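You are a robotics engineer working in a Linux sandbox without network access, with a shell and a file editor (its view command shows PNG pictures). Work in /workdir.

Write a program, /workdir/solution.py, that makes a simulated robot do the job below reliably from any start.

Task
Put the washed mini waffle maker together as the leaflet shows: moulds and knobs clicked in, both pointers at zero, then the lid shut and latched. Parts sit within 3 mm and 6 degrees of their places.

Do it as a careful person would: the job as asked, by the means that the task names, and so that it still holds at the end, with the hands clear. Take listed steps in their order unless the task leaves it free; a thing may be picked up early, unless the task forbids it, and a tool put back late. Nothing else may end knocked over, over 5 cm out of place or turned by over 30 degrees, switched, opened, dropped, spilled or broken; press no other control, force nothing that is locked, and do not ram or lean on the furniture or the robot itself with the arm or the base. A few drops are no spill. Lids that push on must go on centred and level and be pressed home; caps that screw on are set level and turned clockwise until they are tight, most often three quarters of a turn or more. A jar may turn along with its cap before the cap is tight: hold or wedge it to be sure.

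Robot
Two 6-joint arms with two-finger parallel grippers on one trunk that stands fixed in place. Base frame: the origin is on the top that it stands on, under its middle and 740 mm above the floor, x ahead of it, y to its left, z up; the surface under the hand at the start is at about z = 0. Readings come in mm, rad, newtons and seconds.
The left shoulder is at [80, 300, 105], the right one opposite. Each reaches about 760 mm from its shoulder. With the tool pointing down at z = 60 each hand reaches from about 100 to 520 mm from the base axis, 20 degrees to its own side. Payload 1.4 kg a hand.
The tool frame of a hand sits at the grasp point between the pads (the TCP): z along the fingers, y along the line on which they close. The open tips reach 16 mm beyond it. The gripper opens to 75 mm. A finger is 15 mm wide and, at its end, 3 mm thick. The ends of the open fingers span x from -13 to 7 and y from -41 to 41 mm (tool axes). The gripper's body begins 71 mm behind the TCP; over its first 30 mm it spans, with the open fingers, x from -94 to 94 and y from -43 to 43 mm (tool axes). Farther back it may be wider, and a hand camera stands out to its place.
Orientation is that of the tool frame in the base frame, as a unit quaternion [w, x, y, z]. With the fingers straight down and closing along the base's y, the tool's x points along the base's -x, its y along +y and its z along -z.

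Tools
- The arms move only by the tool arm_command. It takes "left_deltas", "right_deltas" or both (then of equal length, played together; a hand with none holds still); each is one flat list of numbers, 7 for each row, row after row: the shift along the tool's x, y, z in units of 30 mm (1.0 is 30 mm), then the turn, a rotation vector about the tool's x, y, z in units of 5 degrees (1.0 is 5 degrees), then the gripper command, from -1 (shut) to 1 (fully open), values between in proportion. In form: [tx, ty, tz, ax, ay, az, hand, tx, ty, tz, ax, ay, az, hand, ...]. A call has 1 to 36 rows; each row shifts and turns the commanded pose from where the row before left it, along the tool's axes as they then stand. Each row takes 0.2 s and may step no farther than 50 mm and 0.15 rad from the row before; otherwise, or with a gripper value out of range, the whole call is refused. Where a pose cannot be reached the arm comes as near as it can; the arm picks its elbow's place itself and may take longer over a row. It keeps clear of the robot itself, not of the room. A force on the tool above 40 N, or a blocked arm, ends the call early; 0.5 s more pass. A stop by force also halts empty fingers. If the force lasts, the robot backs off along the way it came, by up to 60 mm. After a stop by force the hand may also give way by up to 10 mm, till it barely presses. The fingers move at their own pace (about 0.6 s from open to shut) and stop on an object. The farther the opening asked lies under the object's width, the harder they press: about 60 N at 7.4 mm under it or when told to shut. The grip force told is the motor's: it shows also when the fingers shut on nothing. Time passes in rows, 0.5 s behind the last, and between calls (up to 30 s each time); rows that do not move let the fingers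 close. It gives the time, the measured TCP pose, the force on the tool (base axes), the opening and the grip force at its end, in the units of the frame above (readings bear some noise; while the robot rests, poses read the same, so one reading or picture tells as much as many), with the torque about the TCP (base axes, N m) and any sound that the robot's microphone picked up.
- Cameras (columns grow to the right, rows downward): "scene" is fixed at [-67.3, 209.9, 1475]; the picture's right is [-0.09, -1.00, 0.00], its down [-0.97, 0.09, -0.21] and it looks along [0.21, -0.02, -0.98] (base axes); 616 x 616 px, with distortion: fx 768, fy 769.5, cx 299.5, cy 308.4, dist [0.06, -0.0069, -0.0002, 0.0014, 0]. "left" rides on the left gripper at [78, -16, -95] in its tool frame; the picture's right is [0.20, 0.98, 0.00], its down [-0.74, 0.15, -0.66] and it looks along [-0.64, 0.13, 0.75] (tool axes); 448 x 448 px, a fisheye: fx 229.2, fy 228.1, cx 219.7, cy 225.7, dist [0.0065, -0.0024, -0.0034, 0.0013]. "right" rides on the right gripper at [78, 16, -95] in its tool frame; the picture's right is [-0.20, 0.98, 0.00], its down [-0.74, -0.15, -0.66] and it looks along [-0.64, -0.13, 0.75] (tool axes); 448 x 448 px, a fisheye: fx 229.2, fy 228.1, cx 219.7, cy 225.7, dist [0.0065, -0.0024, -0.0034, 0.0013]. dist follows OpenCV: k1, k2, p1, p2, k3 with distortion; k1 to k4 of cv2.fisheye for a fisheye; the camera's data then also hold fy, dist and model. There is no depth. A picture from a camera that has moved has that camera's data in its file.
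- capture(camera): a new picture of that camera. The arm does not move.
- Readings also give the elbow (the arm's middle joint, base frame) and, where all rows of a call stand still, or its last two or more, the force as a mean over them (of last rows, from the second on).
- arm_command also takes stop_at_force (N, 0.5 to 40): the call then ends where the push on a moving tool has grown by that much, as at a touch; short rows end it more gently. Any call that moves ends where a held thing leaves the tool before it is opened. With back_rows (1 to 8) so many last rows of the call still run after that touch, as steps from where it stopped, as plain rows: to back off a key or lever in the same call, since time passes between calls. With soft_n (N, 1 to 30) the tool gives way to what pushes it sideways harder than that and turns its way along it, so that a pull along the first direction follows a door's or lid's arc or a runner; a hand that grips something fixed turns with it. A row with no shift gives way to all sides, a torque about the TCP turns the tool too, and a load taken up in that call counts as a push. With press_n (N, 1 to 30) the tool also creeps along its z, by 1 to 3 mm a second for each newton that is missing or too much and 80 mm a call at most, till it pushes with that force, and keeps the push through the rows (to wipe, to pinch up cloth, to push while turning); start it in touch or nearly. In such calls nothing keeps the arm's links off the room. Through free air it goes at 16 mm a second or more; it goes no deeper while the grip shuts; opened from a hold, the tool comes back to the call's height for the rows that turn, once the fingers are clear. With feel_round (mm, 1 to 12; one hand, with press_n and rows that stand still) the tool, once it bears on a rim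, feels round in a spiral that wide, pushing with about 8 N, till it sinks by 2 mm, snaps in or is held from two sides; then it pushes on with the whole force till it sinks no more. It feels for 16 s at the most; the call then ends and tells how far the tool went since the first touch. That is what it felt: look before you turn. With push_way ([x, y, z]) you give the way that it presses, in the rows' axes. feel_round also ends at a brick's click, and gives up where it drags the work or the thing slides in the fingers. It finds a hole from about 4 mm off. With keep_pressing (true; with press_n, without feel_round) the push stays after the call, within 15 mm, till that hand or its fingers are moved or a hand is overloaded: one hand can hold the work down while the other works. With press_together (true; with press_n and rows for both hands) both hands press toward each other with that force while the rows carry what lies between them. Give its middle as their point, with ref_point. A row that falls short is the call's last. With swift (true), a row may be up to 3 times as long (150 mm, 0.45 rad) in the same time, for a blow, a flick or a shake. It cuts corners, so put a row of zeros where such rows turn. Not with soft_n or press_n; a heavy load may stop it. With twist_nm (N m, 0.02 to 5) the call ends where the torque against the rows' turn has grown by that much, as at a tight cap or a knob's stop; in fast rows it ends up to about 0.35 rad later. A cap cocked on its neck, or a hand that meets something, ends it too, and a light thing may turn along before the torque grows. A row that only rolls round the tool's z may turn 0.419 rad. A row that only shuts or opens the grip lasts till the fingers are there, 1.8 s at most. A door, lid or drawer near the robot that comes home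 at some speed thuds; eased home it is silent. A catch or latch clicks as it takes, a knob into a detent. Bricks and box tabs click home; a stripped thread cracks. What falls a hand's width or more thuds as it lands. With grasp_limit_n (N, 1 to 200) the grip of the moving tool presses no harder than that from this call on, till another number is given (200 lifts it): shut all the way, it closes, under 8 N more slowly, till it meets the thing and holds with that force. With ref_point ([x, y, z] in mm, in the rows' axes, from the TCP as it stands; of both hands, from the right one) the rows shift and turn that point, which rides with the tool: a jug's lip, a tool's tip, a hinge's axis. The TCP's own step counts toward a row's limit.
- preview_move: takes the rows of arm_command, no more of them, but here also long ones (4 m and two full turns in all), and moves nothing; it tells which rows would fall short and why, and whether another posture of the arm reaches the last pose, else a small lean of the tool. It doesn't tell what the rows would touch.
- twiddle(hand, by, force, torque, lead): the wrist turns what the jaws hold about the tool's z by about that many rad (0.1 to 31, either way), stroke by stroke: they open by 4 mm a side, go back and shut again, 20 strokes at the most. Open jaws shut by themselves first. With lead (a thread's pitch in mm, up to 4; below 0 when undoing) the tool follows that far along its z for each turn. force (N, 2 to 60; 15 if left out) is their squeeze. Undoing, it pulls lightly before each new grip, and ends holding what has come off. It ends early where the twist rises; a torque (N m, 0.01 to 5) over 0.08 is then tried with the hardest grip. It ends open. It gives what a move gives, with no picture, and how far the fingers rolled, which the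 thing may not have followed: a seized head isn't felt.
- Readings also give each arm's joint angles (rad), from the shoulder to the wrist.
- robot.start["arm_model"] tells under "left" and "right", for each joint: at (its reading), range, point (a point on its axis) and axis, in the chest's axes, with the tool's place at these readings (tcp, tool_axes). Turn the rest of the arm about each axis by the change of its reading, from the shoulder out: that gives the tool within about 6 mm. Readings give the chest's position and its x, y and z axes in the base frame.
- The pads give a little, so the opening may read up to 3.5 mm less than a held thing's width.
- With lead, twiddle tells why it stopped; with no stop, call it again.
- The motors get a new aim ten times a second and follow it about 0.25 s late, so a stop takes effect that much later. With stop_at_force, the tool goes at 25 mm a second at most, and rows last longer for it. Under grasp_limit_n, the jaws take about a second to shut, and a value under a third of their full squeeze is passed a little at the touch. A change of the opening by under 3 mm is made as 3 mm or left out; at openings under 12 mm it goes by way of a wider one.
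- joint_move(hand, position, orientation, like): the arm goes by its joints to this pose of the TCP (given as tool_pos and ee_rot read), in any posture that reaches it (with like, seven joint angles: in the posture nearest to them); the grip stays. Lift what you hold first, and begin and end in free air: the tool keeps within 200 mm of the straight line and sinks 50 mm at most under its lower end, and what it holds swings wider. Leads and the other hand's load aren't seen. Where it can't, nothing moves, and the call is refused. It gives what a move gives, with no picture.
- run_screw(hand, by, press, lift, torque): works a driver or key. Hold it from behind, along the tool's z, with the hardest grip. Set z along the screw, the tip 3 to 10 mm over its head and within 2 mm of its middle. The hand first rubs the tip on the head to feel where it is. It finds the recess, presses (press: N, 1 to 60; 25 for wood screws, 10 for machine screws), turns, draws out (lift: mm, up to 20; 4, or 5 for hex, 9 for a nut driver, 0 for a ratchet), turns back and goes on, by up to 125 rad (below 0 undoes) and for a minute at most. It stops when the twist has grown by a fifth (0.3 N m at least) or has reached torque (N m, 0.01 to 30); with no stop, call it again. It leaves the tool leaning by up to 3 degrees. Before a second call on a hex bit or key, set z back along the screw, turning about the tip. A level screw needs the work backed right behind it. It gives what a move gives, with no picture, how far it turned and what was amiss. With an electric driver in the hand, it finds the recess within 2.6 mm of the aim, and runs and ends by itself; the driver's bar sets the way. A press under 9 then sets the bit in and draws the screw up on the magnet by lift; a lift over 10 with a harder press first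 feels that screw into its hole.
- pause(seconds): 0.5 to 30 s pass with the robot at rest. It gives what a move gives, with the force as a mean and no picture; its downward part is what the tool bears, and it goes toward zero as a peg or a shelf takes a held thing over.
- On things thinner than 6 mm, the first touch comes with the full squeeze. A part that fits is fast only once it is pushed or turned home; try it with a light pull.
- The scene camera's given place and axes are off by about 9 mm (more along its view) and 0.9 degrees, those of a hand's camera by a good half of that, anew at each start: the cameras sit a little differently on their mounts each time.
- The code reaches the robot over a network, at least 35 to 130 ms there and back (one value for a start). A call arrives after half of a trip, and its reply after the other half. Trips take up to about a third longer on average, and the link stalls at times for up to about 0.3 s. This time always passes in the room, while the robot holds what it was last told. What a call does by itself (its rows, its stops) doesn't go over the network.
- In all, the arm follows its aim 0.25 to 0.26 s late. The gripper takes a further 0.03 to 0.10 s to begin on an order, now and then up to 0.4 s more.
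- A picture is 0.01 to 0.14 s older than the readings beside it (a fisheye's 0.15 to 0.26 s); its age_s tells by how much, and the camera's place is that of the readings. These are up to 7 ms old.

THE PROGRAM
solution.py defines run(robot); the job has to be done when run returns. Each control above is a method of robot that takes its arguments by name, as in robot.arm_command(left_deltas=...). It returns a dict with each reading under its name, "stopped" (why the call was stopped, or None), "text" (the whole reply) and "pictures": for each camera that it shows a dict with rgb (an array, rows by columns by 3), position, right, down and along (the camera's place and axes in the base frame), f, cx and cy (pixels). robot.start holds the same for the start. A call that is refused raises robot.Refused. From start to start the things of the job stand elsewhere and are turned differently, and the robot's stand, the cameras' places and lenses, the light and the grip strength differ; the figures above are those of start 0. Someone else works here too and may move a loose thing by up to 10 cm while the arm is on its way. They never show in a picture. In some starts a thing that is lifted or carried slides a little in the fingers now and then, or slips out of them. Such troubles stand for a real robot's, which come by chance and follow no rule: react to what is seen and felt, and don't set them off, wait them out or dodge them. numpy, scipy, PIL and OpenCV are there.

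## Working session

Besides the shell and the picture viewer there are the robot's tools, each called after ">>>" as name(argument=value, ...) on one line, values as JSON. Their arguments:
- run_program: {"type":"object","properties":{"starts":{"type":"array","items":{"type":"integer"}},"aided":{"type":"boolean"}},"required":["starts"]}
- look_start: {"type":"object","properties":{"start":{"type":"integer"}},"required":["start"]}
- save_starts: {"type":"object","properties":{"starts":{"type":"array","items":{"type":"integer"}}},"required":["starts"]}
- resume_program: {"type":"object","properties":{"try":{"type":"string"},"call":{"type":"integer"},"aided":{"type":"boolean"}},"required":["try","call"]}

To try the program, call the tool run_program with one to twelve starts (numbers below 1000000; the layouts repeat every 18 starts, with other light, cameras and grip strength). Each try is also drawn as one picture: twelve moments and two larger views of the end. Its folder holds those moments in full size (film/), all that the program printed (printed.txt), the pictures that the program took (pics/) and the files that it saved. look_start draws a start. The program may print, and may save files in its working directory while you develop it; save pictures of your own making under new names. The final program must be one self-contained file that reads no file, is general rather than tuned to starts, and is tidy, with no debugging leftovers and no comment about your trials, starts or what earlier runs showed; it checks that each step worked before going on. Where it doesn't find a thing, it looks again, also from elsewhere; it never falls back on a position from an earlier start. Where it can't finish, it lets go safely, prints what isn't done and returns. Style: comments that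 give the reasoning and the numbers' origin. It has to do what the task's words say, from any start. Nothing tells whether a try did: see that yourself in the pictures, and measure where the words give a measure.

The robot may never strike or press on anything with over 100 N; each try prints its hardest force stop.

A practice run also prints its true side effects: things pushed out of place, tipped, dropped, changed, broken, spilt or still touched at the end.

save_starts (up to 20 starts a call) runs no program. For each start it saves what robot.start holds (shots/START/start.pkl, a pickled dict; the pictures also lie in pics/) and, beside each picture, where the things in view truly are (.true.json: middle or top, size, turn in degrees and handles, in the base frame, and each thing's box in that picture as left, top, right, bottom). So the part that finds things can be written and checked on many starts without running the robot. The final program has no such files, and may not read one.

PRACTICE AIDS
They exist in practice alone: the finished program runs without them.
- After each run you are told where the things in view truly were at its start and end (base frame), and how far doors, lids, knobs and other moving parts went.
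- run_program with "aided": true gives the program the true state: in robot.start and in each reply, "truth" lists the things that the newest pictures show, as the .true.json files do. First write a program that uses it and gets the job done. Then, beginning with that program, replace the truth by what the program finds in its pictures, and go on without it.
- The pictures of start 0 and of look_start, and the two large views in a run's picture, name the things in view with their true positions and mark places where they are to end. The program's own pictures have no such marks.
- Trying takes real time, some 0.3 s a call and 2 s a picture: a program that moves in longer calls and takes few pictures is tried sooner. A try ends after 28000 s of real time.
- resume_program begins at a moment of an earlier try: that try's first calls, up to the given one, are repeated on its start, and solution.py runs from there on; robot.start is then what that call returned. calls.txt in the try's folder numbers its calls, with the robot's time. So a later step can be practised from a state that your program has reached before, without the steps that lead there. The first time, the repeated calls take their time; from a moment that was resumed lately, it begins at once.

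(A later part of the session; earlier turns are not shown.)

```bash
cd /workdir && sed -n 255,362p src/80_job.py; cat src/50_parts.py
```

```text
        """A loose part of this kind that has just been seen, and a plan for it."""
        arm, room = self.arm, self.room
        searches, tried, room.heeded = [0, -45, 45], [], SURE
        for _ in range(30):
            # Those on the maker or by its handle come first, then those that lie handy; faint finds are last.
            handle = room.maker @ shift(y=-295)
            parts = sorted((part for part in room.loose if part.kind is kind and
                            all(gap(part.pose, pose) > 20 for pose in tried)),
                           key=lambda part: (not part.on_maker, part.weight < SURE, part.peak < SURE,
                                             gap(part.pose, handle) > 70, abs(polar(arm, part.pose[:3, 3])[0] - 330)))
            if not parts:
                if not searches:
                    break
                for view in self.survey(searches.pop(0)):
                    self.take_stock(view, fresh=True)
                for view in self.maker_views():
                    self.take_stock(view, fresh=True, stray=kind)
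                tried, arm.snags, self.parked.snags = [], [], []
                room.heeded = 3 * SURE      # a false find may be what bars the way
                continue
            part = next((part for part in parts if part.on_maker or
                         part.weight > SURE and plan_move(arm, room, part, seat, part).grip is not None), parts[0])
            part = self.inspect(part)
            if part is None:
                continue
            plan = plan_move(arm, room, part, seat, part)
            if plan.grip is not None:
                return part, plan
            if part.on_maker or not self.move_aside(
                    part, lambda there: plan_move(arm, room, there, seat, part).grip is not None):
                tried.append(part.pose)
        return None, None

    def refit(self, part):
        """Measure a part again from where the hand hovers; returns how far it was off."""
        room, view = self.room, self.arm.look()
        solids = np.array(room.maker_solids())
        fit = fit_part(view, part.kind, part.pose, solids, (12, 8, 5, 3, 2, 2))
        if fit.share < 0.6:
            near = [pose for kind, pose, _ in candidates(view, part.pose[2, 3]) if kind is part.kind and gap(pose, part.pose) < 25]
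            fit = max([fit] + [fit_part(view, part.kind, guess, solids)
                               for guess in [fit.pose] + [flat(*pose[:2, 3], yaw_of(part.pose), pose[2, 3]) for pose in near]],
                      key=lambda fit: fit.count)
        note("  refit", fit.share, fit.count, to_six(inv(part.pose) @ fit.pose) * [1, 1, 1, 57, 57, 57])
        if fit.share < (0.42 if part.kind is TROUGH else 0.5) or fit.count < 7:
            raise Trouble("the %s is not seen under the hand" % part.kind.name)
        off, part.pose = gap(part.pose, fit.pose), flat(*fit.pose[:2, 3], yaw_of(fit.pose), fit.pose[2, 3])
        return off

    def come_down(self, part, offset, opening):
        """Bring the tool down to a pose in a part's frame, guided by the camera."""
        arm = self.arm
        try:
            self.go(arm.above(self.reach(part.pose @ offset), 22), 2, opening)
            for _ in range(3):
                off = self.refit(part)
                q = self.reach(part.pose @ offset)
                arm.settle(arm.above(q, 22), 1)
                if off < 5:
                    break
            # Shut fingers are only to get into a mould's hollow, where they may land on its studs.
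            stopped = arm.descend(q)["stopped"]
            note("  came down", (arm.pose - arm.model(q))[:3, 3], arm.lifters(q))
            if stopped or arm.pose[2, 3] > arm.model(q)[2, 3] + (5.5 if opening else 10):
                raise Trouble("the fingers met something over the %s" % part.kind.name)
        except Trouble:
            arm.snags += [part.pose @ offset] * (not part.on_maker)
            raise

    def take_hold(self, part, hold):
        arm = self.arm
        note("hold", part.kind.name, part.pose[:2, 3], hold.opening, hold.width, "lean", np.degrees(np.arccos(-hold.pose[2, 2])), "cost", hold.cost)
        self.come_down(part, inv(part.pose) @ hold.pose, hold.opening)
        arm.snags.append(arm.pose)      # should the part stay where it is, another hold is tried next
        if hold.width is not None:
            arm.grip(0, 6, grasp_limit_n=GENTLE)
            note("  gripped", arm.width)
            if arm.width < hold.width / 2:
                raise Trouble("the fingers missed the %s" % part.kind.name)

    def move_aside(self, part, good):
        """Slide a part to where good(part) holds, or else lift it to a free spot; returns whether there was a way."""
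        arm, room = self.arm, self.room
        drag = plan_drag(arm, room, part, good, arm)
        if drag:
            self.drag(part, *drag)
            return True
        for hold in [] if room.overhangs(part) else holds(arm, room, part, to_lift=True)[:3]:
            held = Part(part.kind, inv(hold.pose) @ hold.squared)
            if free_spot(arm, room, held, hold.width + 12) is not None:
                self.take_hold(part, hold)
                self.held, self.gripped = held, held.pose
                room.loose.remove(part)
                self.put_back()
                return True
        return part.kind is MOULD and self.fetch(part, good)

    def fetch(self, mould, good):
        """Let the right arm slide a mould over to the left one; returns whether there was a way."""
        left, right, room = self.arm, self.parked, self.room
        place = mould.pose[:3, 3]
        if polar(left, place)[0] < 600 or polar(right, place)[0] > 680:      # each arm's reach ends at about 660
            return False
        self.change_arms()
        self.calibrate_on_mould(mould)
        drag = plan_drag(right, room, mould, good, left)
        if drag:
            self.drag(mould, *drag)

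# --------------------------------------------------------------------------- the parts
# A part's frame: origin in the middle of its underside, z up. A trough is long in y, and a knob's
# pointer lies along x, so that each part is in place when it has its seat's frame.

MOULD_FOOT = np.vstack([rectangle(26.8, 26.8, 0, 1, BRIGHTER, 6.5, 6)] +
                       [moved(spin(z=turn) @ shift(20.3, 20.3), circle(6.5, 0, 1, BRIGHTER, 8)[:2])
                        for turn in range(0, 360, 90)])
MOULD_TOP = moved(shift(z=14), MOULD_FOOT)
MOULD_HOLLOW = circle(24.8, 14, 1, BRIGHTER, 36)
MOULD_STUDS = np.vstack([moved(shift(x, y), rectangle(2.2, 2.2, 11.9, 1, DARKER, 0.5))
                         for x in (-18, -6, 6, 18) for y in (-18, -6, 6, 18) if abs(x) + abs(y) < 30])
TROUGH_MOUTH, TROUGH_FOOT = rectangle(9.85, 32.95, 15, 1, BRIGHTER, 3, 4), rectangle(10.7, 33.7, 0, 1, BRIGHTER, 4, 4)
CUP_MOUTH = circle(11.75, 16, 1, BRIGHTER, 24)
KNOB_TOP, KNOB_FOOT = circle(13.15, 17.1, 1, EITHER, 24), circle(13.5, 0, 1, EITHER, 24)
KNOB_POINTER = np.vstack([edge((1.5, 1.45 * s, 18.2), (12, 1.45 * s, 18.2), (0, s, 0), BRIGHTER, 2.5)
                          for s in (1, -1)])


def mould_marks(eye):
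    """A mould is darker than what is round it, and its hollow is darker than its top. From afar the
    studs' tops show only against their near sides."""
    top, wall = MOULD_TOP.copy(), facing(MOULD_TOP, eye)
    top[wall > 0, 9] = EITHER
    studs = (facing(MOULD_STUDS, eye) > 0.25) | (np.linalg.norm(eye) < 210)
    return np.vstack([top[(wall < 0) | (wall > 0.2)], MOULD_FOOT[wall > 0.05], MOULD_HOLLOW, MOULD_STUDS[studs]])


def trough_marks(eye):
    """A trough's walls are dull, but its steel floor may mirror the lamp behind the near rim."""
    mouth = TROUGH_MOUTH.copy()
    mouth[facing(mouth, eye) > 0.1, 9] = EITHER
    return np.vstack([mouth, TROUGH_FOOT[facing(TROUGH_FOOT, eye) > 0.25]])


def knob_marks(eye):
    return np.vstack([KNOB_TOP, KNOB_FOOT[facing(KNOB_FOOT, eye) > 0.2], KNOB_POINTER])


class Kind:
    """A kind of part: half its size in plan, its height, the turn after which it looks the same
    (0 if round), its marks as seen from an eye, and whether it clicks into its seat."""

    def __init__(self, name, half, height, period, marks, clicks):
        self.name, self.half, self.height, self.period = name, np.array(half), height, period
        self.marks, self.clicks = marks, clicks
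        self.round = period in (0, 360)
        self.rounding = half[0] if self.round else 3.0
        # The others are of steel 1.1 mm thick, whose rim may mirror something dark and so widen the mouth.
        self.rims = (0.0,) if clicks else (0.0, 1.1)


MOULD = Kind("mould", (27, 27), 14, 90, mould_marks, True)
TROUGH = Kind("drip trough", (11, 34), 15, 180, trough_marks, False)
CUP = Kind("corner cup", (13, 13), 16, 0, lambda eye: CUP_MOUTH, False)
HEAT = Kind("heat knob", (13.5, 13.5), 18, 360, knob_marks, True)
TIMER = Kind("timer knob", (13.5, 13.5), 18, 360, knob_marks, True)
RIM_LINES = {TROUGH: rectangle(10.4, 33.4, 15, 1, LINE, 2, 2), CUP: circle(12.4, 16, 1, LINE, 48)}

SURE = 0.55                 # a part's weight from half its marks at 170 mm, or all at 340 mm


class Part:
    """A part at a pose; its weight says how well it has been seen there, its peak how well at the best."""

    def __init__(self, kind, pose, weight=0.0):
        self.kind, self.pose, self.weight, self.peak = kind, pose, weight, weight

    @property
    def on_maker(self):
        return self.pose[2, 3] > 20

    def solid(self, base=np.eye(4), grow=0.0):
        x, y = self.kind.half + grow
        return solid(base @ self.pose, (-x, x), (-y, y), (0, self.kind.height + grow), self.kind.rounding + grow)

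    def outline(self):
        """Points round its underside."""
        if self.kind.round:
            return carry(self.pose, circle(self.kind.half[0], 0, 1, 0, 12)[:, :3])
        return carry(self.pose, rectangle(*self.kind.half, 0, 1, 0, -1, 7)[:, :3])


def part_sight(view, camera, kind, pose, solids=(), rim=0.0):
    local = inv(pose) @ camera
    marks = kind.marks(local[:3, 3]).copy()
    marks[:, :3] += rim * marks[:, 6:9] * (marks[:, 2:3] > 5)
    return view, camera, marks[view.shows(local, marks[:, :3]) & ~hidden(solids, camera[:3, 3], carry(pose, marks[:, :3]))]


def fit_part(view, kind, guess, solids=(), reaches=(5, 3, 2, 2), sink=1.5):
    """Fit a part that stands level; sink is the doubt (mm) about the height that it stands at."""
    camera = view.camera
    spread = (8, 8, sink, 0.3, 0.3, 10 if kind.period else 0.1)
    return max((Fit(lambda pose: [part_sight(view, camera, kind, pose, solids, rim)], guess, spread, reaches)
                for rim in kind.rims), key=lambda fit: fit.count)


def lies(kind):
    """The ways in which a steel part may lie, in its seat's frame: first flat in it; then off to a side,
    with one edge up on the rim; and farther off, flat on the rim, which stands 4 mm over the seat's floor."""
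    poses = [np.eye(4)]
    for heading in range(0, 360, 30 if kind.round else 90):
        span = 2 * kind.half[int(heading % 180 == 90)]
        ways = [shift(off, 0, 2) @ spin(y=-np.degrees(4.3 / (span - off))) for off in (1.2, 2.2, 3.2)]
        poses += [spin(z=heading) @ way @ spin(z=-heading) for way in ways + [shift(off, 0, 4) for off in (4, 5.5, 7)]]
    return np.array(poses)


def rim_light(view, camera, kind, poses):
    """How well a steel part's rim shows where each of the poses has it (0 to 1), and what share of it
    is in view. It is a bright line or, worth less, a step where something brighter lies behind it.
    The picture may be off by a pixel as a whole."""
    ring = moved(poses[0], RIM_LINES[kind])
    seen = view.shows(camera, ring[:, :3])
    if not seen.any():
        return np.zeros(len(poses)), 0.0
    here, ahead = (view.project(camera, ring[seen, :3] + step * ring[seen, 3:6]) for step in (0, 0.1))
    across = (ahead - here)[:, ::-1] * [-1, 1]
    across /= np.linalg.norm(across, axis=1, keepdims=True)
    pixels = view.project(camera, np.array([carry(pose, RIM_LINES[kind][seen, :3]) for pose in poses]))
    light, scores = np.log(view.gray + 10), []
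    for jitter in itertools.product(np.linspace(-1, 1, 5), repeat=2):
        at = {off: view.sample(light, pixels + jitter + off * across, cv2.INTER_LINEAR)
              for off in (-3, -1.5, -1, 0, 1, 1.5, 3)}
        line = at[0] - np.maximum(at[-1.5], at[1.5])
        step = np.abs(at[1] - at[-1]) - np.maximum(np.abs(at[3] - at[1]), np.abs(at[-3] - at[-1]))
        scores.append(np.maximum(np.tanh(line / 0.1), 0.6 * np.tanh(step / 0.15)).clip(0).mean(1))
    return np.max(scores, 0), seen.mean()


def colours(view, camera, pose, points):
    return view.sample(view.rgb, view.project(camera, carry(pose, points))[None], cv2.INTER_LINEAR)[0].astype(float)


def pointer_of(view, camera, pose):
    """Direction of the darkest ray on a knob's top, how much darker it is than the rays 40 degrees to
    its sides, and how rough the rest of the top is (both as logarithms). Glare and the edges of
    shadows are too soft to count as rough."""
    angles = np.arange(0, 360, 5)
    rays = np.array([[r * np.cos(a), r * np.sin(a), 18] for a in np.radians(angles) for r in (4, 6, 8, 10)])
    light = np.log(colours(view, camera, pose, rays).max(1) + 10).reshape(len(angles), -1)
    dark = np.sort(np.minimum(np.roll(light, 8, 0), np.roll(light, -8, 0)) - light, 1)[:, :3].mean(1)
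    rough = np.abs(light - (np.roll(light, 4, 0) + np.roll(light, -4, 0)) / 2)
    best = angles[dark.argmax()]
    return wrap(best), dark.max(), rough[np.abs(wrap(angles - best)) > 60].mean()


def confirm(view, kind, guess, solids):
    """The part that a candidate really is, or None. Colours are taken against the surroundings,
    so that the light and the camera's cast drop out."""
    camera, (x, y), grid = view.camera, kind.half, np.linspace(-0.6, 0.6, 5)
    outer = np.log(colours(view, camera, guess, rectangle(x + 7, y + 7, kind.height / 2, 1, 0, 4, 5)[:, :3]) + 5)

    def tints(points):
        return np.log(colours(view, camera, guess, points) + 5) - np.percentile(outer, 70, axis=0)

    on_table = guess[2, 3] < 10
    if kind is TIMER:
        turn, dark, rough = pointer_of(view, camera, guess)
        if dark < 0.12 or rough > 0.08:
            return None
        # Glare whitens the middle of the top; its edge is over 0.7 redder than blue if orange, under 0.2 if white.
        warmth = np.percentile(tints(circle(11.5, 17.5, 1, 0, 24)[:, :3]) @ [1, 0, -1], 80)
        kind, guess = HEAT if warmth > 0.4 else TIMER, guess @ spin(z=turn)
    else:
        inner = tints([[a * x, b * y, kind.height] for a in grid for b in grid])
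        tint = np.median(inner, 0)
        if abs(tint[0] - tint[2]) > 0.3 or (kind is MOULD and on_table and tint.mean() > -0.5):
            return None
        if kind is CUP and inner.mean(1).std() < 0.15:      # bright steel always shows a glint
            return None
    fit = fit_part(view, kind, guess, solids, sink=1.5 if kind is TROUGH and on_table else 3)
    whole = len(kind.marks(carry(inv(fit.pose), camera[:3, 3])))
    if fit.share < (0.68 if kind is CUP else 0.55) or fit.count < (0.4 if kind.round else 0.45) * whole:
        return None
    if kind is TROUGH:      # any two long edges look like its sides, so both ends have to show
        for side in (1, -1):
            end = fit.marks[side * fit.marks[:, 7] > 0.5]
            if not len(end) or (view.find_edges(inv(fit.pose) @ camera, end, 4)[2] > 0.04).sum() < 3:
                return None
    if kind.period == 360:
        turn, dark, rough = pointer_of(view, camera, fit.pose)
        if abs(turn) > 12 or dark < 0.3 or rough > 0.035:
            return None
    distance = np.linalg.norm(fit.pose[:3, 3] - camera[:3, 3])
    return Part(kind, flat(*fit.pose[:2, 3], yaw_of(fit.pose), fit.pose[2, 3]), (fit.count / whole * 250 / distance) ** 2)


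def find_parts(view, solids, z=0.0):
    """The parts that a view shows upright at height z. Large ones come first, since their details
    resemble small ones."""
    eye, parts, taken = view.camera[:3, 3], [], []
    order = [MOULD, TIMER, TROUGH, CUP]
    for kind, guess, _ in sorted(candidates(view, z), key=lambda found: (order.index(found[0]), -found[2])):
        top = carry(guess, [[0, 0, kind.height]])
        if hidden(np.array(taken), eye, top)[0] or hidden(solids, eye, Part(kind, guess).outline() + [0, 0, 15]).mean() > 0.6:
            continue
        part = confirm(view, kind, guess, solids)
        if part:
            parts.append(part)
            taken.append(part.solid(grow=8))
    return parts


def search_mould(view, expected):
    """Fit a mould within 50 mm of where it is expected, in the view of an arm that isn't calibrated."""
    guesses = [flat(*pose[:2, 3], yaw_of(expected)) for kind, pose, _ in candidates(view)
               if kind is MOULD and gap(pose, expected) < 50]
    return max((Fit(lambda pose: [part_sight(view, view.camera, MOULD, pose)], guess, LOOSE, (8, 5, 3, 2, 2))
                for guess in guesses + [expected]), key=lambda fit: fit.count)


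def candidates(view, z=0.0):
    """Places where the edges seen from above resemble a part: (kind, pose, score)."""
    camera, step, fields = view.camera, 1.5, []
    height, ahead = camera[2, 3] - z - 15, camera[:2, 2] / np.linalg.norm(camera[:2, 2])
    for level in (z, z + 15):       # the parts' feet and their tops
        points, pixels = plan_view(view, camera, camera[:2, 3] + 0.6 * height * ahead, 1.65 * height, level, step)
        gx, gy = np.gradient(cv2.GaussianBlur(view.sample(np.log(view.gray + 10), pixels, cv2.INTER_LINEAR), (0, 0), 0.7))
        # Every clear edge counts alike, however strong: shadows and glints change contrast a lot.
        fields.append(np.array([gx, gy]) * view.shows(camera, points) / (np.hypot(gx, gy) + 0.025))
    feet, tops = fields
    toward = (camera[:2, 3] - points[..., :2]).astype(np.float32)

    def match(images, marks, values):
        """Mean over the marks of the images times the marks' values, for each place in the plan."""
        cells = np.round(marks[:, :2] / step).astype(int)
        reach, score = np.abs(cells).max(), 0
        for image, weights in zip(images, values):
            pattern = np.zeros((2 * reach + 1,) * 2, np.float32)
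            np.add.at(pattern, tuple(cells.T + reach), weights / len(marks))
            score = score + cv2.filter2D(image, -1, pattern)
        return score

    def dark_top(marks):
        return match(tops, marks, marks[:, 6:8].T)

    def any_top(marks):
        """With the edges' angles doubled, it is all one which side is brighter."""
        def doubled(x, y):
            return np.array([x * x - y * y, 2 * x * y]) / (np.hypot(x, y) + 1e-6)
        return match(doubled(*tops), marks, doubled(*marks[:, 6:8].T))

    def silhouette(marks):
        """The outline of a dull box is its foot on the near sides and its top on the far ones."""
        score = 0
        for normal in np.unique(marks[:, 6:8], axis=0).astype(np.float32):
            side, field = marks[marks[:, 6:8] @ normal > 0.9], np.where(toward @ normal > 0, feet, tops)
            score = score + match([field[0] * normal[0] + field[1] * normal[1]], side, [len(side) / len(marks)])
        return score

    shapes = [(MOULD, 10, np.vstack([rectangle(27, 27, 0, 1, 0, 5, 1.5), circle(24.2, 0, 1, 0, 100)]), dark_top, 0.3),
              (TROUGH, 6, rectangle(10.5, 33.5, 0, 1, 0, 2, 1.5), silhouette, 0.6),
              (CUP, 1, circle(12.1, 0, 1, 0, 100), dark_top, 0.45), (TIMER, 360, circle(13.3, 0, 1, 0, 100), any_top, 0.3)]
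    found = []
    for kind, turn, outline, score, least in shapes:
        yaws = range(0, max(kind.period, 1), turn)
        scores = [score(moved(spin(z=yaw), outline)) for yaw in yaws]
        best, which = np.max(scores, 0), np.argmax(scores, 0)
        for i, j in np.argwhere((best > least) & (best == cv2.dilate(best, np.ones((13, 13))))):
            found.append((kind, flat(*points[i, j, :2], yaws[which[i, j]], z), best[i, j]))
    return found
```

```bash
cd /workdir && cat src/60_room.py src/70_plan.py
```

```text
# --------------------------------------------------------------------------- the room
# The hand as points with a radius, in the tool's axes. The radii hold a margin that grows with the
# distance from the fingertips, which is all that the camera guides.

# Sections of a finger: z, x of its sloping front edge (the back edge is at 7), thickness, margin.
SECTIONS = np.array([(-64, -85, 28, 5), (-47, -85, 28, 5), (-35, -51, 19, 4), (-24, -41, 14, 3), (-12, -30, 8, 2),
                     (-3, -21, 6, 1), (6, -13, 4.5, 0), (16, -3, 3, 0)])
FINGER = np.array([(x, y, z, margin) for z in np.r_[16:-30:-5, -35, -41, -47, -64]
                   for front, thick, margin in [[np.interp(z, SECTIONS[:, 0], column) for column in SECTIONS.T[1:]]]
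                   for x in np.linspace(front, 7, int((7 - front) / (8 + 2 * margin)) + 2) for y in (0, thick)])
PALM = np.array([(x, y, z, 6) for x in (-94, -60, -26, 8) for y in (-43, 0, 43) for z in (-62, -82)] +
                [(-44, 0, z, 36) for z in (-100, -130, -160)] +         # the roll joint's housing
                [(85, -16, -95, 23), (50, -16, -95, 18)])               # the camera and its stalk
TABLE = solid(np.eye(4), (-900, 900), (-900, 900), (-99, 0))
WALL_ROOM = 158.0           # from the maker's middle: what the hand needs to ease the lid home
MOST_PULL = 38.0            # the maker may not end 50 mm from where it stood


def hinged(angle):
    """How the lid has moved, in the maker's frame, when it is raised by this angle (180 is shut)."""
    return HINGE @ spin(x=-angle) @ inv(HINGE)


def arm_points(arm, q, opening):
    """Points (x, y, z, radius) of the hand and of the wrist, whose motor stands out 90 mm."""
    pose, axes, points = arm.kin.chain(q + arm.offsets)
    finger = FINGER + [0, opening / 2, 0, 0]
    hand = np.vstack([finger, finger * [1, -1, 1, 1], PALM])
    middle = points[5] + axes[5] * ((points[4] - points[5]) @ axes[5])
    ring = [middle + 90 * arm.sign * axes[4] + 32 * (np.cos(a) * axes[3] + np.sin(a) * np.cross(axes[4], axes[3]))
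            for a in np.arange(8) * np.pi / 4]
    places = np.vstack([carry(pose @ arm.mirror, hand[:, :3]), ring, points[3], (points[2] + points[3]) / 2])
    return np.column_stack([carry(arm.base, places), np.r_[hand[:, 3], [6] * 8, 48, 40]])


class Room:
    """What is known of the surroundings, to keep the arm clear of them."""

    def __init__(self, foot):
        self.maker, self.lid = None, 0.0
        self.loose, self.seated = [], []        # in the base frame and in the maker's
        self.heeded = SURE                      # the least weight of the loose parts that the arm avoids
        self.rightmost = np.inf                 # right of all parts lie other people's things
        self.gap = None                         # the middle of the gap between the leaflets
        self.wall = None                        # y of the side wall
        self.pulled = 0.0                       # how far the maker has been drawn from it
        # The robot's mast, and the plate and the housing of the left arm's foot.
        self.fixed = [solid(np.eye(4), (-50, 50), (-50, 50), (0, 400), 50),
                      solid(shift(*foot), (-35, 35), (-100, 100), (0, 5)),
                      solid(shift(*foot), (-40, 40), (-40, 40), (0, 110), 40)]

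    def add_wall(self, y, slope):
        self.wall = y
        self.fixed.append(solid(flat(self.maker[0, 3], y, np.degrees(slope)), (-900, 900), (-2, 300), (0, 900)))

    def add_leaflets(self, x, left_end, right_start):
        """Two leaflets on deep stands, in one plane with a gap between."""
        self.gap = np.array([x, (left_end + right_start) / 2])
        for ys in ((left_end - 4, 900), (-900, right_start + 4)):
            self.fixed.append(solid(shift(x) @ spin(y=LEAN), (-5, 250), ys, (-140, 305)))

    def maker_solids(self, lid=None):
        pose, turned = self.maker, self.maker @ hinged(self.lid if lid is None else lid)
        return [solid(pose, (-151, 104), (-77, 77), (0, 38), 10),           # the base
                solid(pose, (-90, 98), (-105, -78), (20, 56)),              # the hinge
                solid(turned, (-102, 102), (-260.5, -105), (2, 36), 10),
                solid(turned, (-112, -100), (-198, -169), (29, 35)),        # the lid's tab
                solid(turned, (-21, 21), (-294, -258), (20, 33)),           # its handle
                solid(pose, (-147, -113), (-15, 15), (38, 54))]             # the latch

    def overhangs(self, part):
        """Whether the open lid's tab or handle would catch a part as it is lifted off the table."""
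        return not part.on_maker and distances(np.array(self.maker_solids()[3:5]), part.outline() + [0, 0, 30]).min() < 6

    def pull(self):
        """How far the maker may yet be drawn from the wall, to give the hand room."""
        length = min(WALL_ROOM - (self.wall - self.maker[1, 3]), MOST_PULL - self.pulled)
        return length * (length > 5)

    def drawn(self, share=1.0):
        """The maker's pose after this share of the pull, which also squares it to the wall."""
        return shift(y=-share * self.pull()) @ self.maker @ spin(z=-share * max(yaw_of(self.maker), 0) * (self.pull() > 0))

    def in_the_way(self, part):
        """Whether the pull would bring the lid or its handle so near to a part that no finger fits between."""
        solids, rim = np.array(self.maker_solids()), part.outline() + [0, 0, 25]
        now, *later = (distances(solids, carry(self.maker @ inv(self.drawn(share)), rim)).min() for share in (0, 0.5, 1))
        return not part.on_maker and min(later) < np.clip(now - 3, 5, 18)

    def standing(self):
        """All but the loose parts."""
        if self.maker is None:
            return np.array(self.fixed)
        seated = [part.solid(self.maker @ hinged(self.lid if part.pose[1, 3] < HINGE[1, 3] else 0))
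                  for part in self.seated]
        return np.array(self.fixed + self.maker_solids() + seated)

    def things(self, without=None):
        loose = [part.solid() for part in self.loose if part is not without and part.weight > self.heeded]
        return np.vstack([self.standing(), *loose])

    def solids(self, without=None):
        return np.vstack([TABLE, self.things(without)])


def clearance(arm, q, opening, solids, held=None):
    """Least distance of the arm, and of the part in its fingers, from the solids, from the other arm
    and from its own shoulder, less the margins."""
    points = arm_points(arm, q, opening)
    if held is not None:
        outline = carry(arm.model(q), held.outline())
        points = np.vstack([points, np.column_stack([outline, np.zeros(len(outline))])])
    return min((distances(np.vstack([solids, arm.neighbour]), points[:, :3]) - points[:, 3]).min(), arm.leeway(q) - 3)


# --------------------------------------------------------------------------- planning

SEAT_Z = 37.0               # a seated part's underside
TIP = shift(2, 0, 16)       # the middle of the fingertips' ends, in the tool's axes
FINGERTIP = np.array([(x, y, z) for z in range(16, -12, -1) for x in (z - 19, 7) for y in (0, 5.4 - 0.15 * z)])
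# The leaflet's steps 2 to 6. Far seats come first, so that parts don't hide them from the camera.
SEATS = ([(MOULD, shift(35 * x, 35 * y, SEAT_Z)) for x, y in CORNERS] +
         [(MOULD, LID_SEATS @ shift(35 * x, 35 * y, SEAT_Z)) for x, y in CORNERS] +
         [(TROUGH, shift(84 * x, 0, SEAT_Z)) for x in (1, -1)] +
         [(CUP, shift(84 * x, 57.8 * y, SEAT_Z)) for y in (-1, 1) for x in (-y, y)] +
         [(HEAT, shift(-130, 46.6, SEAT_Z + 1)), (TIMER, shift(-130, -46.6, SEAT_Z + 1))])
PITCHES = (5, 10, 0, 15, -5, 20, -10, 24, -15, 28, -20)
HOVER = 15.0                # height of the last look before a descent
ROOMY = 5.0                 # more clearance than this is worth nothing


def grasp(heading, pitch):
    """The tool's pose in a part's frame. The fingertips stay 6 mm over the underside, since
    the seats' rims come up to 4."""
    tips = 6 + 5 * abs(np.sin(np.radians(pitch)))
    return tool_down((0, 0, tips), heading, pitch) @ inv(TIP)


def posture_cost(arm, pose, opening, solids, leeway=0.0):
    """How cramped it is to settle over a pose and go down to it; inf if that can't be done, or only
    with less than this leeway at the shoulder."""
    if any(gap(pose, snag) < 12 and np.linalg.norm(to_six(inv(snag) @ pose)[3:]) < 0.35 for snag in arm.snags):
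        return np.inf
    q = arm.joints(pose, 0.1)
    least = -1 if q is None else clearance(arm, q, opening, solids)
    if least <= 0:
        return np.inf
    back = arm.above(q, HOVER) - arm.sides(q) * (BACK_OFF - DEAD_BAND)
    least, near = min(least, clearance(arm, back, opening, solids) + 3), min(arm.leeway(q), arm.leeway(back))
    if least <= 0 or near < leeway or arm.kin.room(back) < 0.05:
        return np.inf
    return (4 * max(ROOMY - least, 0) + 4 * max(25 - near, 0) + 3 * abs(q[5]) +
            40 * max(0.2 - arm.kin.room(q), 0) + 100 * max(BENT_ELBOW - q[2], 0))


class Plan:
    """A way to take a part to its seat: the grasp, and the part's poses at both ends. A part that
    looks the same after a turn may be turned so at either end."""

    def __init__(self, cost=np.inf, grip=None, width=0.0, turn=0.0, goal=None):
        self.cost, self.grip, self.width, self.turn, self.goal = cost, grip, width, turn, goal


def grasps(kind):
    """The ways to hold a part: cost, grasp, and the part's width between the pads."""
    # A mould takes a hard push, under which a slanting hand would slide off forward.
    for pitch in (pitch for pitch in PITCHES if kind is not MOULD or pitch <= 20):
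        for heading in {180: (0, 90), 360: range(0, 360, 10)}.get(kind.period, (0,)):
            # The camera looks down by 49 degrees less the pitch; a flat view measures badly.
            yield abs(pitch - 5) * 0.4 + max(pitch - 20, 0), grasp(heading, pitch), 2 * kind.half[int(heading != 90)]


def best_turn(arm, kind, pose, grip, opening, solids, pressed=False):
    """The least posture cost among the turns that leave a part looking the same, and that turn.
    A part that is to be pressed home tends to jam if the fingers lean across the plane of the arm."""
    def cost(tool):
        across = np.degrees(np.arcsin(abs(np.cross(arm.outward(tool)[0], tool[:3, 2])[2])))
        return posture_cost(arm, tool, opening, solids, 12) + pressed * 2 * max(across - 6, 0)

    return min((cost(pose @ spin(z=turn) @ grip), turn) for turn in range(0, 360, kind.period or 15))


def plan_move(arm, room, part, seat, instead_of=None, squeeze=0.0):
    """The best plan for a part and a seat. With squeeze (mm) the hand may use up that much of its margins."""
    kind, solids, best = part.kind, room.solids(without=instead_of), Plan()
    solids[:, 12:15] -= squeeze
    for cost, grip, width in () if room.overhangs(part) else grasps(kind):
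        if cost < best.cost:
            take, turn = best_turn(arm, kind, part.pose, grip, min(width + 12, 75), solids)
            if cost + take < best.cost:
                put, goal = best_turn(arm, kind, room.maker @ seat, grip, width + 8, solids, kind.clicks)
                if cost + take + put < best.cost:
                    best = Plan(cost + take + put, grip, width, turn, seat @ spin(z=goal))
    return best


def cramped(arm, room, kind, seat):
    """Whether the wall leaves no grasp that sets a part into this seat with a good view of it."""
    solids = np.vstack([TABLE, room.standing()])
    return not any(best_turn(arm, kind, room.maker @ seat, grip, width + 8, solids)[0] < np.inf
                   for cost, grip, width in grasps(kind) if cost < 7)


def polar(arm, place):
    """Distance and direction of a place from the arm's foot."""
    x, y = place[:2] - arm.foot
    return np.hypot(x, y), np.degrees(np.arctan2(y, x))


def viewpoints(arm, room, place, count):
    """Up to so many joint angles from which the camera sees a place well, past the open fingers,
    each from another side; best first."""
    solids, (radius, azimuth) = room.solids(), polar(arm, place)
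    aim = carry(flat(*arm.foot, azimuth), (np.clip(radius, 165, 640), 0, 0))    # the hand's range
    blockers, rolls = room.standing(), []
    for short, swing, pitch in itertools.product((0, 50, 100, 160), (0, -35, 35, -70, 70, -100, 100), (5, 20, -15, 30)):
        pose = flat(*aim[:2], azimuth + swing, place[2]) @ tool_down((-short - 10, 0, 70 + short / 3), 0, pitch)
        q = arm.joints(pose)
        if (q is not None and all(abs(q[5] - roll) > 0.8 for roll in rolls) and
                min(clearance(arm, at, 75, solids) for at in (q, arm.backed(q))) > 8 and arm.leeway(q) > 25 and
                not hidden(blockers, carry(pose, arm.mount[:3, 3]), place[None] + [0, 0, 20])[0]):
            yield q
            rolls.append(q[5])
            if len(rolls) == count:
                return


class Hold:
    """A way to get hold of a part on the table: the tool's pose, the opening that it comes with, and
    the width that the fingers then shut on (None if they don't). The pads may square the part to a new pose."""

    def __init__(self, cost, pose, opening, width, squared):
        self.cost, self.pose, self.opening, self.width, self.squared = cost, pose, opening, width, squared


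def pokes(mould, azimuth):
    """Ways to put the shut fingertips into a mould's hollow. From a lean of about 36 degrees on, they slide off it."""
    spots = [mould.pose[:3, :3] @ (10 * x, 10 * y, 0) for x, y in [(0, 0)] + CORNERS]
    spots.append(carry(spin(z=azimuth), (-14, 0, 0)))
    for spot, lean, swing, roll in itertools.product(spots, range(-36, 37, 6), (0, 20, -20), (0, 45, -45, 90, -90)):
        tip = tool_down(mould.pose[:3, 3] + spot + [0, 0, 10], azimuth + swing, lean)
        yield Hold(abs(lean) + np.linalg.norm(spot) + abs(swing) / 4 + (1 + (abs(roll) == 45)) * max(lean - 24, 0),
                   tip @ spin(z=roll) @ inv(TIP), 0, None, mould.pose)


def dips(part, azimuth):
    """Ways to dip one finger 7 mm into a trough or a cup. Opened by 20, the fingers then pinch its wall.
    Opened wider, the one finger only hooks it, but reaches up to 30 mm nearer to the foot."""
    kind = part.kind
    for lean, swing, roll in itertools.product(range(-36, 37, 6), (0, 30, -30), range(-105, 106, 15)):
        turn = tool_down((0, 0, 0), azimuth + swing - yaw_of(part.pose), lean) @ spin(z=roll)
        along_wall = abs(turn[2, 1]) < 0.2 and (kind.round or abs(turn[0, 1]) > 0.95)
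        for side, opening in itertools.product((1, -1), (20, 36, 60)[not along_wall:]):
            finger = (FINGERTIP + [0, opening / 2, 0]) * [1, side, 1]
            inner, outer = carry(turn, finger), carry(turn, finger * [1, -1, 1])
            tips = inner[inner[:, 2] < inner[:, 2].min() + 7]
            middle, play = (tips.max(0) + tips.min(0)) / 2, kind.half - 1.2 - np.ptp(tips, axis=0)[:2] / 2
            for end in () if play.min() < 0.5 + kind.round else (0,) if kind.round else (0, 1, -1):
                place = [0, end * (play[1] - 2), kind.height - 3.5] - middle
                if distances(part.solid()[None], carry(part.pose, outer + place)).min() > 4:
                    yield Hold(abs(lean) + abs(swing) / 10 + 15 * abs(end) + 2 * opening - 20,
                               part.pose @ shift(*place) @ turn, opening, 0 if opening == 20 else None, part.pose)


def pinches(part):
    """Ways to pinch a small part from outside. A trough may be pinched askew and off its middle, as
    long as the pads, 24 mm wide, stay short of its end: on a corner they would squeeze it out."""
    kind = part.kind
    spots = ([(0, heading, 0) for heading in range(0, 360, 15)] if kind.round else
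             [(side * (20 - abs(askew) / 2), heading, askew)
              for side, heading, askew in itertools.product((0, 1, -1), (90, 270), range(-32, 33, 8))])
    for (y, heading, askew), pitch, tilt in itertools.product(spots, range(-36, 43, 6), (0, 10, -10)):
        opening = 2 * kind.half[0] / np.cos(np.radians(askew)) + 24 * abs(np.tan(np.radians(askew))) + 12
        higher = max(opening / 2 * abs(np.sin(np.radians(tilt))) - 3, -1.5)     # for the lower finger's sake
        spot = part.pose @ shift(0, y) @ spin(z=askew)
        yield Hold(abs(pitch) + 2 * abs(askew) + 2 * abs(tilt) + abs(y) / 3,
                   spot @ shift(z=higher) @ spin(z=heading) @ spin(x=tilt) @ grasp(0, pitch),
                   opening, 2 * kind.half[0], spot @ shift(0, -y))


def holds(arm, room, part, to_lift=False):
    """The best ways to get hold of a part that no grasp suits. Since it needn't fit a seat, the hand
    may lean far, but the maker must not hide the part from the camera."""
    azimuth, options = polar(arm, part.pose[:3, 3])[1], [] if part.kind is MOULD else list(pinches(part))
    if not to_lift and part.kind.period != 360:
        options += (pokes if part.kind is MOULD else dips)(part, azimuth)
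    solids, blockers, good = room.solids(without=part), np.array(room.maker_solids()), []
    rim = part.outline() + [0, 0, part.kind.height]
    for hold in sorted(options, key=lambda hold: hold.cost):
        if len(good) >= 25 and hold.cost > good[0].cost:
            break
        unseen = hidden(blockers, carry(hold.pose, arm.mount[:3, 3]) + [0, 0, 22], rim).mean()
        hold.cost += np.inf if unseen > 0.5 else 80 * unseen + posture_cost(arm, hold.pose, hold.opening, solids)
        good = sorted(good + [hold] * int(hold.cost < np.inf), key=lambda hold: hold.cost)
    return good[:25]


def plan_drag(arm, room, part, good, taker):
    """The shortest way to slide a part to where good(part) holds, in easy reach of the arm that is to
    take it: the hold and the shift; or None. A part close to that arm's foot may be drawn just a little
    way, to where there are more ways to take it."""
    others, things, ways = room.solids(without=part), room.things(without=part), holds(arm, room, part)
    radius, azimuth = polar(taker, part.pose[:3, 3])
    rim = part.outline() + [0, 0, part.kind.height / 2]
    now = min(distances(things, rim).min(), 4) - 0.5
    swings = sorted(range(-165, 181, 15), key=abs)
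    whole = [(length, swing, False) for length in range(40, 241, 25) for swing in swings]
    short = [(length, swing, True) for length in (45, 35, 25) for swing in swings[:7] if radius < 125]
    for length, swing, any_place in whole + short:
        heading = np.radians(azimuth + swing + 180 * (radius > 300))
        way = length * np.array([np.cos(heading), np.sin(heading), 0])
        shares = np.linspace(0, 1, length // 15 + 1)[1:]
        x, y, _ = part.pose[:3, 3] + way
        if (not (any_place or 160 < polar(taker, np.array([x, y]))[0] < 500) or y < room.rightmost - 10 or
                distances(things, rim + way).min() < 12 or
                min(distances(things, rim + way * share).min() for share in shares) < now or
                part.kind.round and room.in_the_way(Part(part.kind, shift(*way) @ part.pose))):
            continue
        for hold in ways:
            if all(posture_cost(arm, shift(*way * share) @ hold.pose, hold.opening, others) < np.inf for share in shares):
                if any_place or good(Part(part.kind, shift(*way) @ hold.squared)):
                    return hold, way
                break
    return None


def free_spot(arm, room, held, opening, without=None):
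    """A pose of the tool at which the held part stands on a free and handy spot of the table, or None."""
    solids, things = room.solids(without), room.things(without)
    for space, radius, azimuth in itertools.product((30, 18, 8), (300, 350, 250, 400, 200, 450), range(-10, -76, -8)):
        options = []
        for yaw in range(0, 360, 15):
            there = Part(held.kind, flat(*arm.foot, azimuth) @ flat(radius, 0, yaw))
            if (there.pose[1, 3] > room.rightmost - 10 and not room.in_the_way(there) and
                    distances(things, there.outline() + [0, 0, 5]).min() > space):
                options.append((posture_cost(arm, there.pose @ inv(held.pose), opening, solids), yaw, there.pose))
        if options and min(options)[0] < 30:
            return min(options)[2] @ inv(held.pose)
    return None


def handle_grasp(angle, pitch, skew=0.0):
    """The tool's pose in the maker's frame when it pinches the sides of the lid's handle, which
    swivels between the pads as the lid rises by angle."""
    return hinged(angle) @ shift(0, -285, 26) @ spin(z=-skew) @ tool_down((0, 0, 0), 90, pitch + angle) @ shift(1, 0, -6)


def plan_lid(arm, room):
    """Angle, pitch and skew of handle_grasp along the lid's way, as far as the hand has room.
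    High up the wrist can't point straight down, so the pads have to stand askew on the handle;
    the pitches are chosen, by dynamic programming, to keep that skew small."""
    ways = {4: (0.0, [])}
    for angle in np.r_[0:169:6, 172, 175, 177, 179, 180]:
        solids, longer = np.array(room.fixed + room.maker_solids(angle)[:-2]), {}
        for pitch in range(-28, 45, 2 if angle > 160 else 4):
            options = [(cost + (pitch - before) ** 2, way) for before, (cost, way) in ways.items() if abs(pitch - before) <= 8]
            for skew in range(0, 27, 2) if options else ():
                q = arm.joints(room.maker @ handle_grasp(angle, pitch, skew), 0.04)
                if q is not None:
                    if clearance(arm, q, 42, solids) > (-5 if angle > 160 else 2):
                        longer[pitch] = (min(options)[0] + skew ** 2, min(options)[1] + [(angle, pitch, skew)])
                    break
        if not longer:
            break
        ways = longer
    way = np.array(min(ways.values())[1], float).reshape(-1, 3)
    if not len(way):
        raise Trouble("the fingers have no room at the lid's handle")
    way[1:, 2] = gaussian_filter1d(maximum_filter1d(way[:, 2], 3), 1.0)[1:]
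    return way


def flap_grasp(angle, heading, pitch):
    """The tool's pose in the maker's frame when its tips pinch the sides of the latch's flap."""
    return tool_down(carry(LATCH @ spin(y=angle), (-25, 0, 2)), heading, pitch) @ shift(-2, 0, -10)


def flap_push(angle, heading, tilt):
    """The tool's pose when the side of the shut fingers, 10 mm above their ends, lies against the
    flap's outer corner."""
    turn = spin(y=-tilt) @ tool_down((0, 0, 0), heading) @ shift(-2, 0, -6)
    section = carry(turn, [(x, y, 6) for x in (-13, 7) for y in (-4.5, 4.5)])
    return shift(*carry(LATCH @ spin(y=angle), (-30.5, 0, -1.5)) - [section[:, 0].max(), 0, 0]) @ turn


def first_clear(arm, room, pose_of, angles, choices, opening):
    """The first of the choices with which the arm has room at all these angles of the flap."""
    solids = np.array([TABLE] + room.fixed + room.maker_solids()[:-1] +
                      [part.solid(room.maker) for part in room.seated if part.kind.period == 360])
    for choice in choices:
        path = [arm.joints(room.maker @ pose_of(angle, *choice)) for angle in angles]
        if all(q is not None and clearance(arm, q, opening, solids) > -1.5 and arm.leeway(q) > 20 for q in path):
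            return choice
    raise Trouble("the hand has no room at the latch")
```

```bash
cd /workdir && for s in 137 139 140; do echo == $s; head -8 runs/049_start$s/notes.txt | cut -c1-400; echo ...; grep -n -v "  maker\|  held\|  TRUE\|  lie\|  down\|  gripped" runs/049_start$s/notes.txt | tail -32 | cut -c1-200; done
```

```text
== 137
2 p-1   TEXT arm_command left joints allow a turn about the tool's z of: [2.094, -2.094]
3 p-1   TEXT capture taken
29 p13 calibrated 5 0.71
29 p13 maker [417.4 486.5] -2.01 wall 630.74
31 p14 (moul 216.00 94.00 1.10) (heat 220.00 186.00 2.90) (corn 495.00 79.00 0.20) (drip 390.00 -382.00 0.10) (corn 82.00 -355.00 0.20) (corn 456.00 -72.00 0.50) (corn 408.00 -275.00 0.20) (moul 345.00 79.00 2.40) (moul 341.00 7.00 2.30) (moul 440.00 84.00 2.00) (moul 204.00 15.00 1.90) (moul 431.00 7.00 2.10) (corn 376.00 190.00 1.70) (time 279.00 144.00 4.30) (corn 586.00 108.00 0.20) (corn 451.
31 p14 STATE x t 72.00
33 p15 mould [35. 35.] from [204.4  14.5] cost 18.02 pitch 10.00
36 p16   refit 0.82 106 [-1.2  0.3  0.2 -0.1 -0.1 -0.1]
...
166:336 p61     creep [ 0.4  0.5 -0. ] -0.03
172:344 p63 STATE drip trough t 698.50
173:346 p64 corner cup [ 84.  -57.8] from [454.  166.7] cost 19.70 pitch 10.00
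174:349 p65   refit 1.00 24 [ 0.5 -0.3 -0.2 -0.  -0.   0. ]
175:351 p65   came down [ 0.6 -0.7  0.5] [1, 2]
185:368 p68 STATE corner cup t 748.50
186:371 p69 corner cup [-84.  -57.8] from [144.9 418.9] cost 17.31 pitch 5.00
187:374 p70   refit 0.88 21 [ 0.  -0.6  1.2  0.   0.  -0. ]
188:378 p70   came down [0.5 0.7 0.2] [2, 3]
190:380 p70   STOP stopped in row 20 (left hand): the held thing left the tool; the commanded pose is now the measured one
191:380 p70   TEXT arm_command stopped in row 20 (left hand): the held thing left the tool; the commanded pose is now the measured one
192:380 p70 TROUBLE the arm was stopped: stopped in row 20 (left hand): the held thing left the tool; the commanded pose is now the measured one
193:383 p70 LOST at [323.3 429.6  77. ] [-92.5 -61.2  77. ]
201:395 p76 corner cup [-84.  -57.8] from [182.2 301. ] cost 49.28 pitch 20.00
202:398 p77   refit 0.71 17 [-0.6  0.6  0.9  0.  -0.  -0. ]
203:400 p77   came down [-0.  -0.4 -1.1] [2, 3]
213:413 p80 STATE corner cup t 854.30
214:416 p81 drag [-39.3  -7.5   0. ]
215:416 p81 hold corner cup [380.8 188.6] 38.00 26 lean 18.00 cost 38.91
216:419 p82   refit 0.79 19 [ 0.7  2.   1.8  0.  -0.  -0. ]
217:421 p82   came down [-0.2 -1.2  0.4] [1, 2]
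219:423 p82   slid 7.44 [-0.7 -4.3  3.9] [ 5.2 -1.5 -0.1] 24.60
220:424 p82   slid 2.33 [-6.  -2.6  1.9] [ 5.7 -1.4 -0.4] 24.60
221:425 p82   slid 1.66 [-12.7  -1.3   1. ] [ 6.6 -0.5 -0.2] 24.60
222:426 p82   slid 1.22 [-20.9  -4.1   0.1] [ 4.1 -0.9 -0.7] 24.30
223:427 p82   slid 0.93 [-25.3  -4.9   0.3] [ 5.4 -0.5  0.2] 24.30
224:428 p82   slid 1.94 [-31.   -7.1   0.6] [ 5.7 -1.8 -1.2] 24.30
225:429 p82   slid 1.64 [-41.   -7.8  -0.3] [ 5.2 -1.   0.5] 24.30
226:437 p83 corner cup [-84.   57.8] from [341.8 178.1] cost 21.74 pitch 5.00
227:440 p84   refit 0.88 21 [ 0.9 -0.7  0.  -0.  -0.   0. ]
228:443 p84   came down [-1.4  0.6  1.2] [1, 2]
238:458 p87 STATE corner cup t 944.10
== 139
2 p-1   TEXT arm_command left joints allow a turn about the tool's z of: [2.094, -2.094]
3 p-1   TEXT capture taken
29 p13 calibrated 5 0.90
29 p13 maker [402.8 400.4] 1.89 wall 526.76
29 p13 (moul 481.00 -98.00 1.00) (moul 401.00 -97.00 1.60) (moul 325.00 -85.00 1.30) (drip 362.00 -167.00 0.20) (moul 238.00 -86.00 1.20) (moul 306.00 -7.00 2.30) (moul 415.00 -20.00 2.10) (heat 201.00 62.00 2.00) (time 220.00 116.00 1.60) (corn 526.00 -7.00 0.10) (drip 261.00 189.00 2.40) (moul 133.00 30.00 1.10) (corn 163.00 64.00 0.20) (drip 163.00 347.00 3.20) (corn 165.00 233.00 5.60) (corn 2
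29 p13 STATE x t 69.50
31 p14 mould [35. 35.] from [133.5  28.7] cost 25.74 pitch 20.00
32 p14   tight way -6.57 16.12 -6.57
...
64:152 p31   came down [-0.4 -0.5 -0.6] [1, 2]
71:164 p33   press 12 [444.1 252.2  59.1] [9.9 1. ] 0
72:165 p33   press 20 [444.2 252.4  57.5] [10.2  1. ] 0
73:166 p33   press 25 [443.5 252.2  55.2] [10.7  1. ] 1
74:167 p33     eased [-8.   0.9  7.6]
75:172 p33 STATE mould t 393.30
76:175 p34 mould [  35.5 -218.3] from [400.4 -98.3] cost 22.95 pitch 20.00
77:179 p35   refit 0.82 106 [-0.6 -0.3  0.4 -0.1  0.  -0. ]
78:185 p35   came down [ 0.4 -0.9 -1.4] [1, 2]
85:199 p37   press 12 [443.8 182.1  58.5] [18.8  0.8] 0
86:200 p37   press 20 [443.3 182.2  56.1] [18.9  0.8] 1
87:201 p37     eased [-6.1  3.6  6.5]
88:207 p37 STATE mould t 466.50
89:210 p38 drag [-65.4  61.8   0. ]
90:210 p38 hold mould [477.5 -94. ] 0 None lean 24.00 cost 28.22
91:214 p39   refit 0.87 91 [-3.4  1.5 -1.9  0.1 -0.1 -0. ]
92:218 p39   came down [-1.7  1.8  3.8] [1, 2]
93:219 p39   left 95.30 13.47 [ 0.4 -0.1  4.6]
94:220 p39   left 64.47 13.48 [ 6.6 -5.7  3.3]
95:221 p39   left 5.02 12.78 [ 4.9 -4.6  4.2]
96:222 p39   left 0.58 12.39 [ 5.  -3.7  4.7]
97:231 p40   hint mould 0.07 10 0.51
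98:233 p41   hint mould 0.15 20 0.68
99:236 p42   hint mould 0.12 15 2.78
100:238 p43   hint mould 0.88 120 1.44
101:238 p43 mould [ -34.5 -148.3] from [429.2 -58.8] cost 11.66 pitch 20.00
102:241 p44   refit 0.93 120 [-0.6  0.7  0.2 -0.1 -0.1 -0.2]
103:243 p44   came down [-0.6  0.9  0.1] [1, 2]
110:253 p46   press 12 [369.6 250.   59.4] [19.2  1.8] 0
111:254 p46   press 20 [369.1 249.9  57.4] [19.2  1.8] 1
112:255 p46     eased [-4.7  1.8  4.6]
113:260 p46 STATE mould t 586.10
== 140
2 p-1   TEXT arm_command left joints allow a turn about the tool's z of: [2.094, -2.094]
3 p-1   TEXT capture taken
29 p13 calibrated 5 0.83
29 p13 maker [426.4 468.9] -1.12 wall 614.88
31 p14 (moul 148.00 178.00 3.10) (corn 495.00 14.00 0.10) (drip 382.00 -409.00 0.10) (corn 599.00 82.00 0.20) (moul 308.00 -0.00 2.20) (moul 282.00 71.00 1.90) (moul 424.00 -12.00 2.40) (moul 428.00 104.00 1.50) (time 286.00 132.00 4.10) (corn 337.00 145.00 4.60) (corn 587.00 144.00 0.10) (moul 148.00 73.00 1.70) (heat 232.00 170.00 3.00) (corn 179.00 112.00 0.20) (drip 269.00 245.00 4.20) (drip 1
31 p14 STATE x t 74.70
33 p15 mould [35. 35.] from [282.8  70.4] cost 5.56 pitch 10.00
37 p16   refit 0.91 117 [ 0.  -1.   0.2 -0.   0.1 -0.3]
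...
93:208 p44   refit 0.95 90 [-0.3  0.7 -0.6  0.  -0.1  0.5]
94:210 p44   came down [-0.6 -0.5  4.3] [1, 2]
95:211 p44   left 91.39 13.78 [ 0.3 -0.6  4.5]
96:212 p44   left 57.74 13.51 [ 7.5 -3.7  5. ]
97:213 p44   left -0.14 12.76 [ 5.3 -4.8  3.6]
98:221 p45 mould [  35.5 -218.3] from [457.5  37.2] cost 4.43 pitch 10.00
99:224 p46   refit 0.93 120 [-0.4  1.  -0.5 -0.1 -0.1 -0.1]
100:226 p46   came down [-2.8  1.8  1.1] [1, 2]
107:235 p48   press 12 [456.4 248.9  60.2] [9.7 0.8] 0
108:236 p48   press 20 [456.2 249.3  59.5] [10.9  0.6] 0
109:237 p48   press 25 [455.8 249.7  57.9] [11.6  0.6] 1
110:238 p48     eased [-9.5  1.7  7.3]
111:239 p48   STOP stopped in row 1 (left hand): the force on the tool passed its limit at 40 N (the readings are from after the stop); the
112:239 p48   TEXT arm_command stopped in row 1 (left hand): the force on the tool passed its limit at 40 N (the readings are from after the stop); the commanded pose is now the measured one
113:243 p48 STATE mould t 544.80
114:246 p49 drag [-169.6  -85.7    0. ]
115:246 p49 hold mould [639.8 109.5] 0 None lean 36.00 cost 56.48
116:248 p50   refit 0.81 92 [-0.7 -1.8 -0.  -0.  -0.1 -0.2]
117:252 p50   came down [-2.5  0.3  4.7] [1, 2]
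118:253 p50   left 190.55 14.02 [-5.6  2.4  4.5]
119:254 p50   left 152.71 13.37 [ 9.  -3.6  5.6]
120:255 p50   left 89.45 12.95 [ 8.2 -3.7  4.2]
121:256 p50   left 28.97 12.21 [ 6.2 -4.7  5.1]
122:257 p50   left -1.64 12.03 [ 5.9 -4.7  4.2]
123:266 p51 mould [ -34.5 -148.3] from [480.8  17.5] cost 8.32 pitch 20.00
124:269 p52   refit 0.84 109 [-0.1  0.5 -0.1 -0.1 -0.1 -0. ]
125:272 p52   came down [-1.4 -0.2  1.6] [1, 2]
132:285 p54   press 12 [387.2 320.7  60.8] [19.4  0.6] 0
133:286 p54   press 20 [387.  320.5  60.4] [19.9  0.7] 0
134:287 p54   press 25 [386.7 321.1  58.8] [20.5  0.8] 1
135:288 p54     eased [-8.2  0.6  6.3]
136:293 p54 STATE mould t 652.50
```

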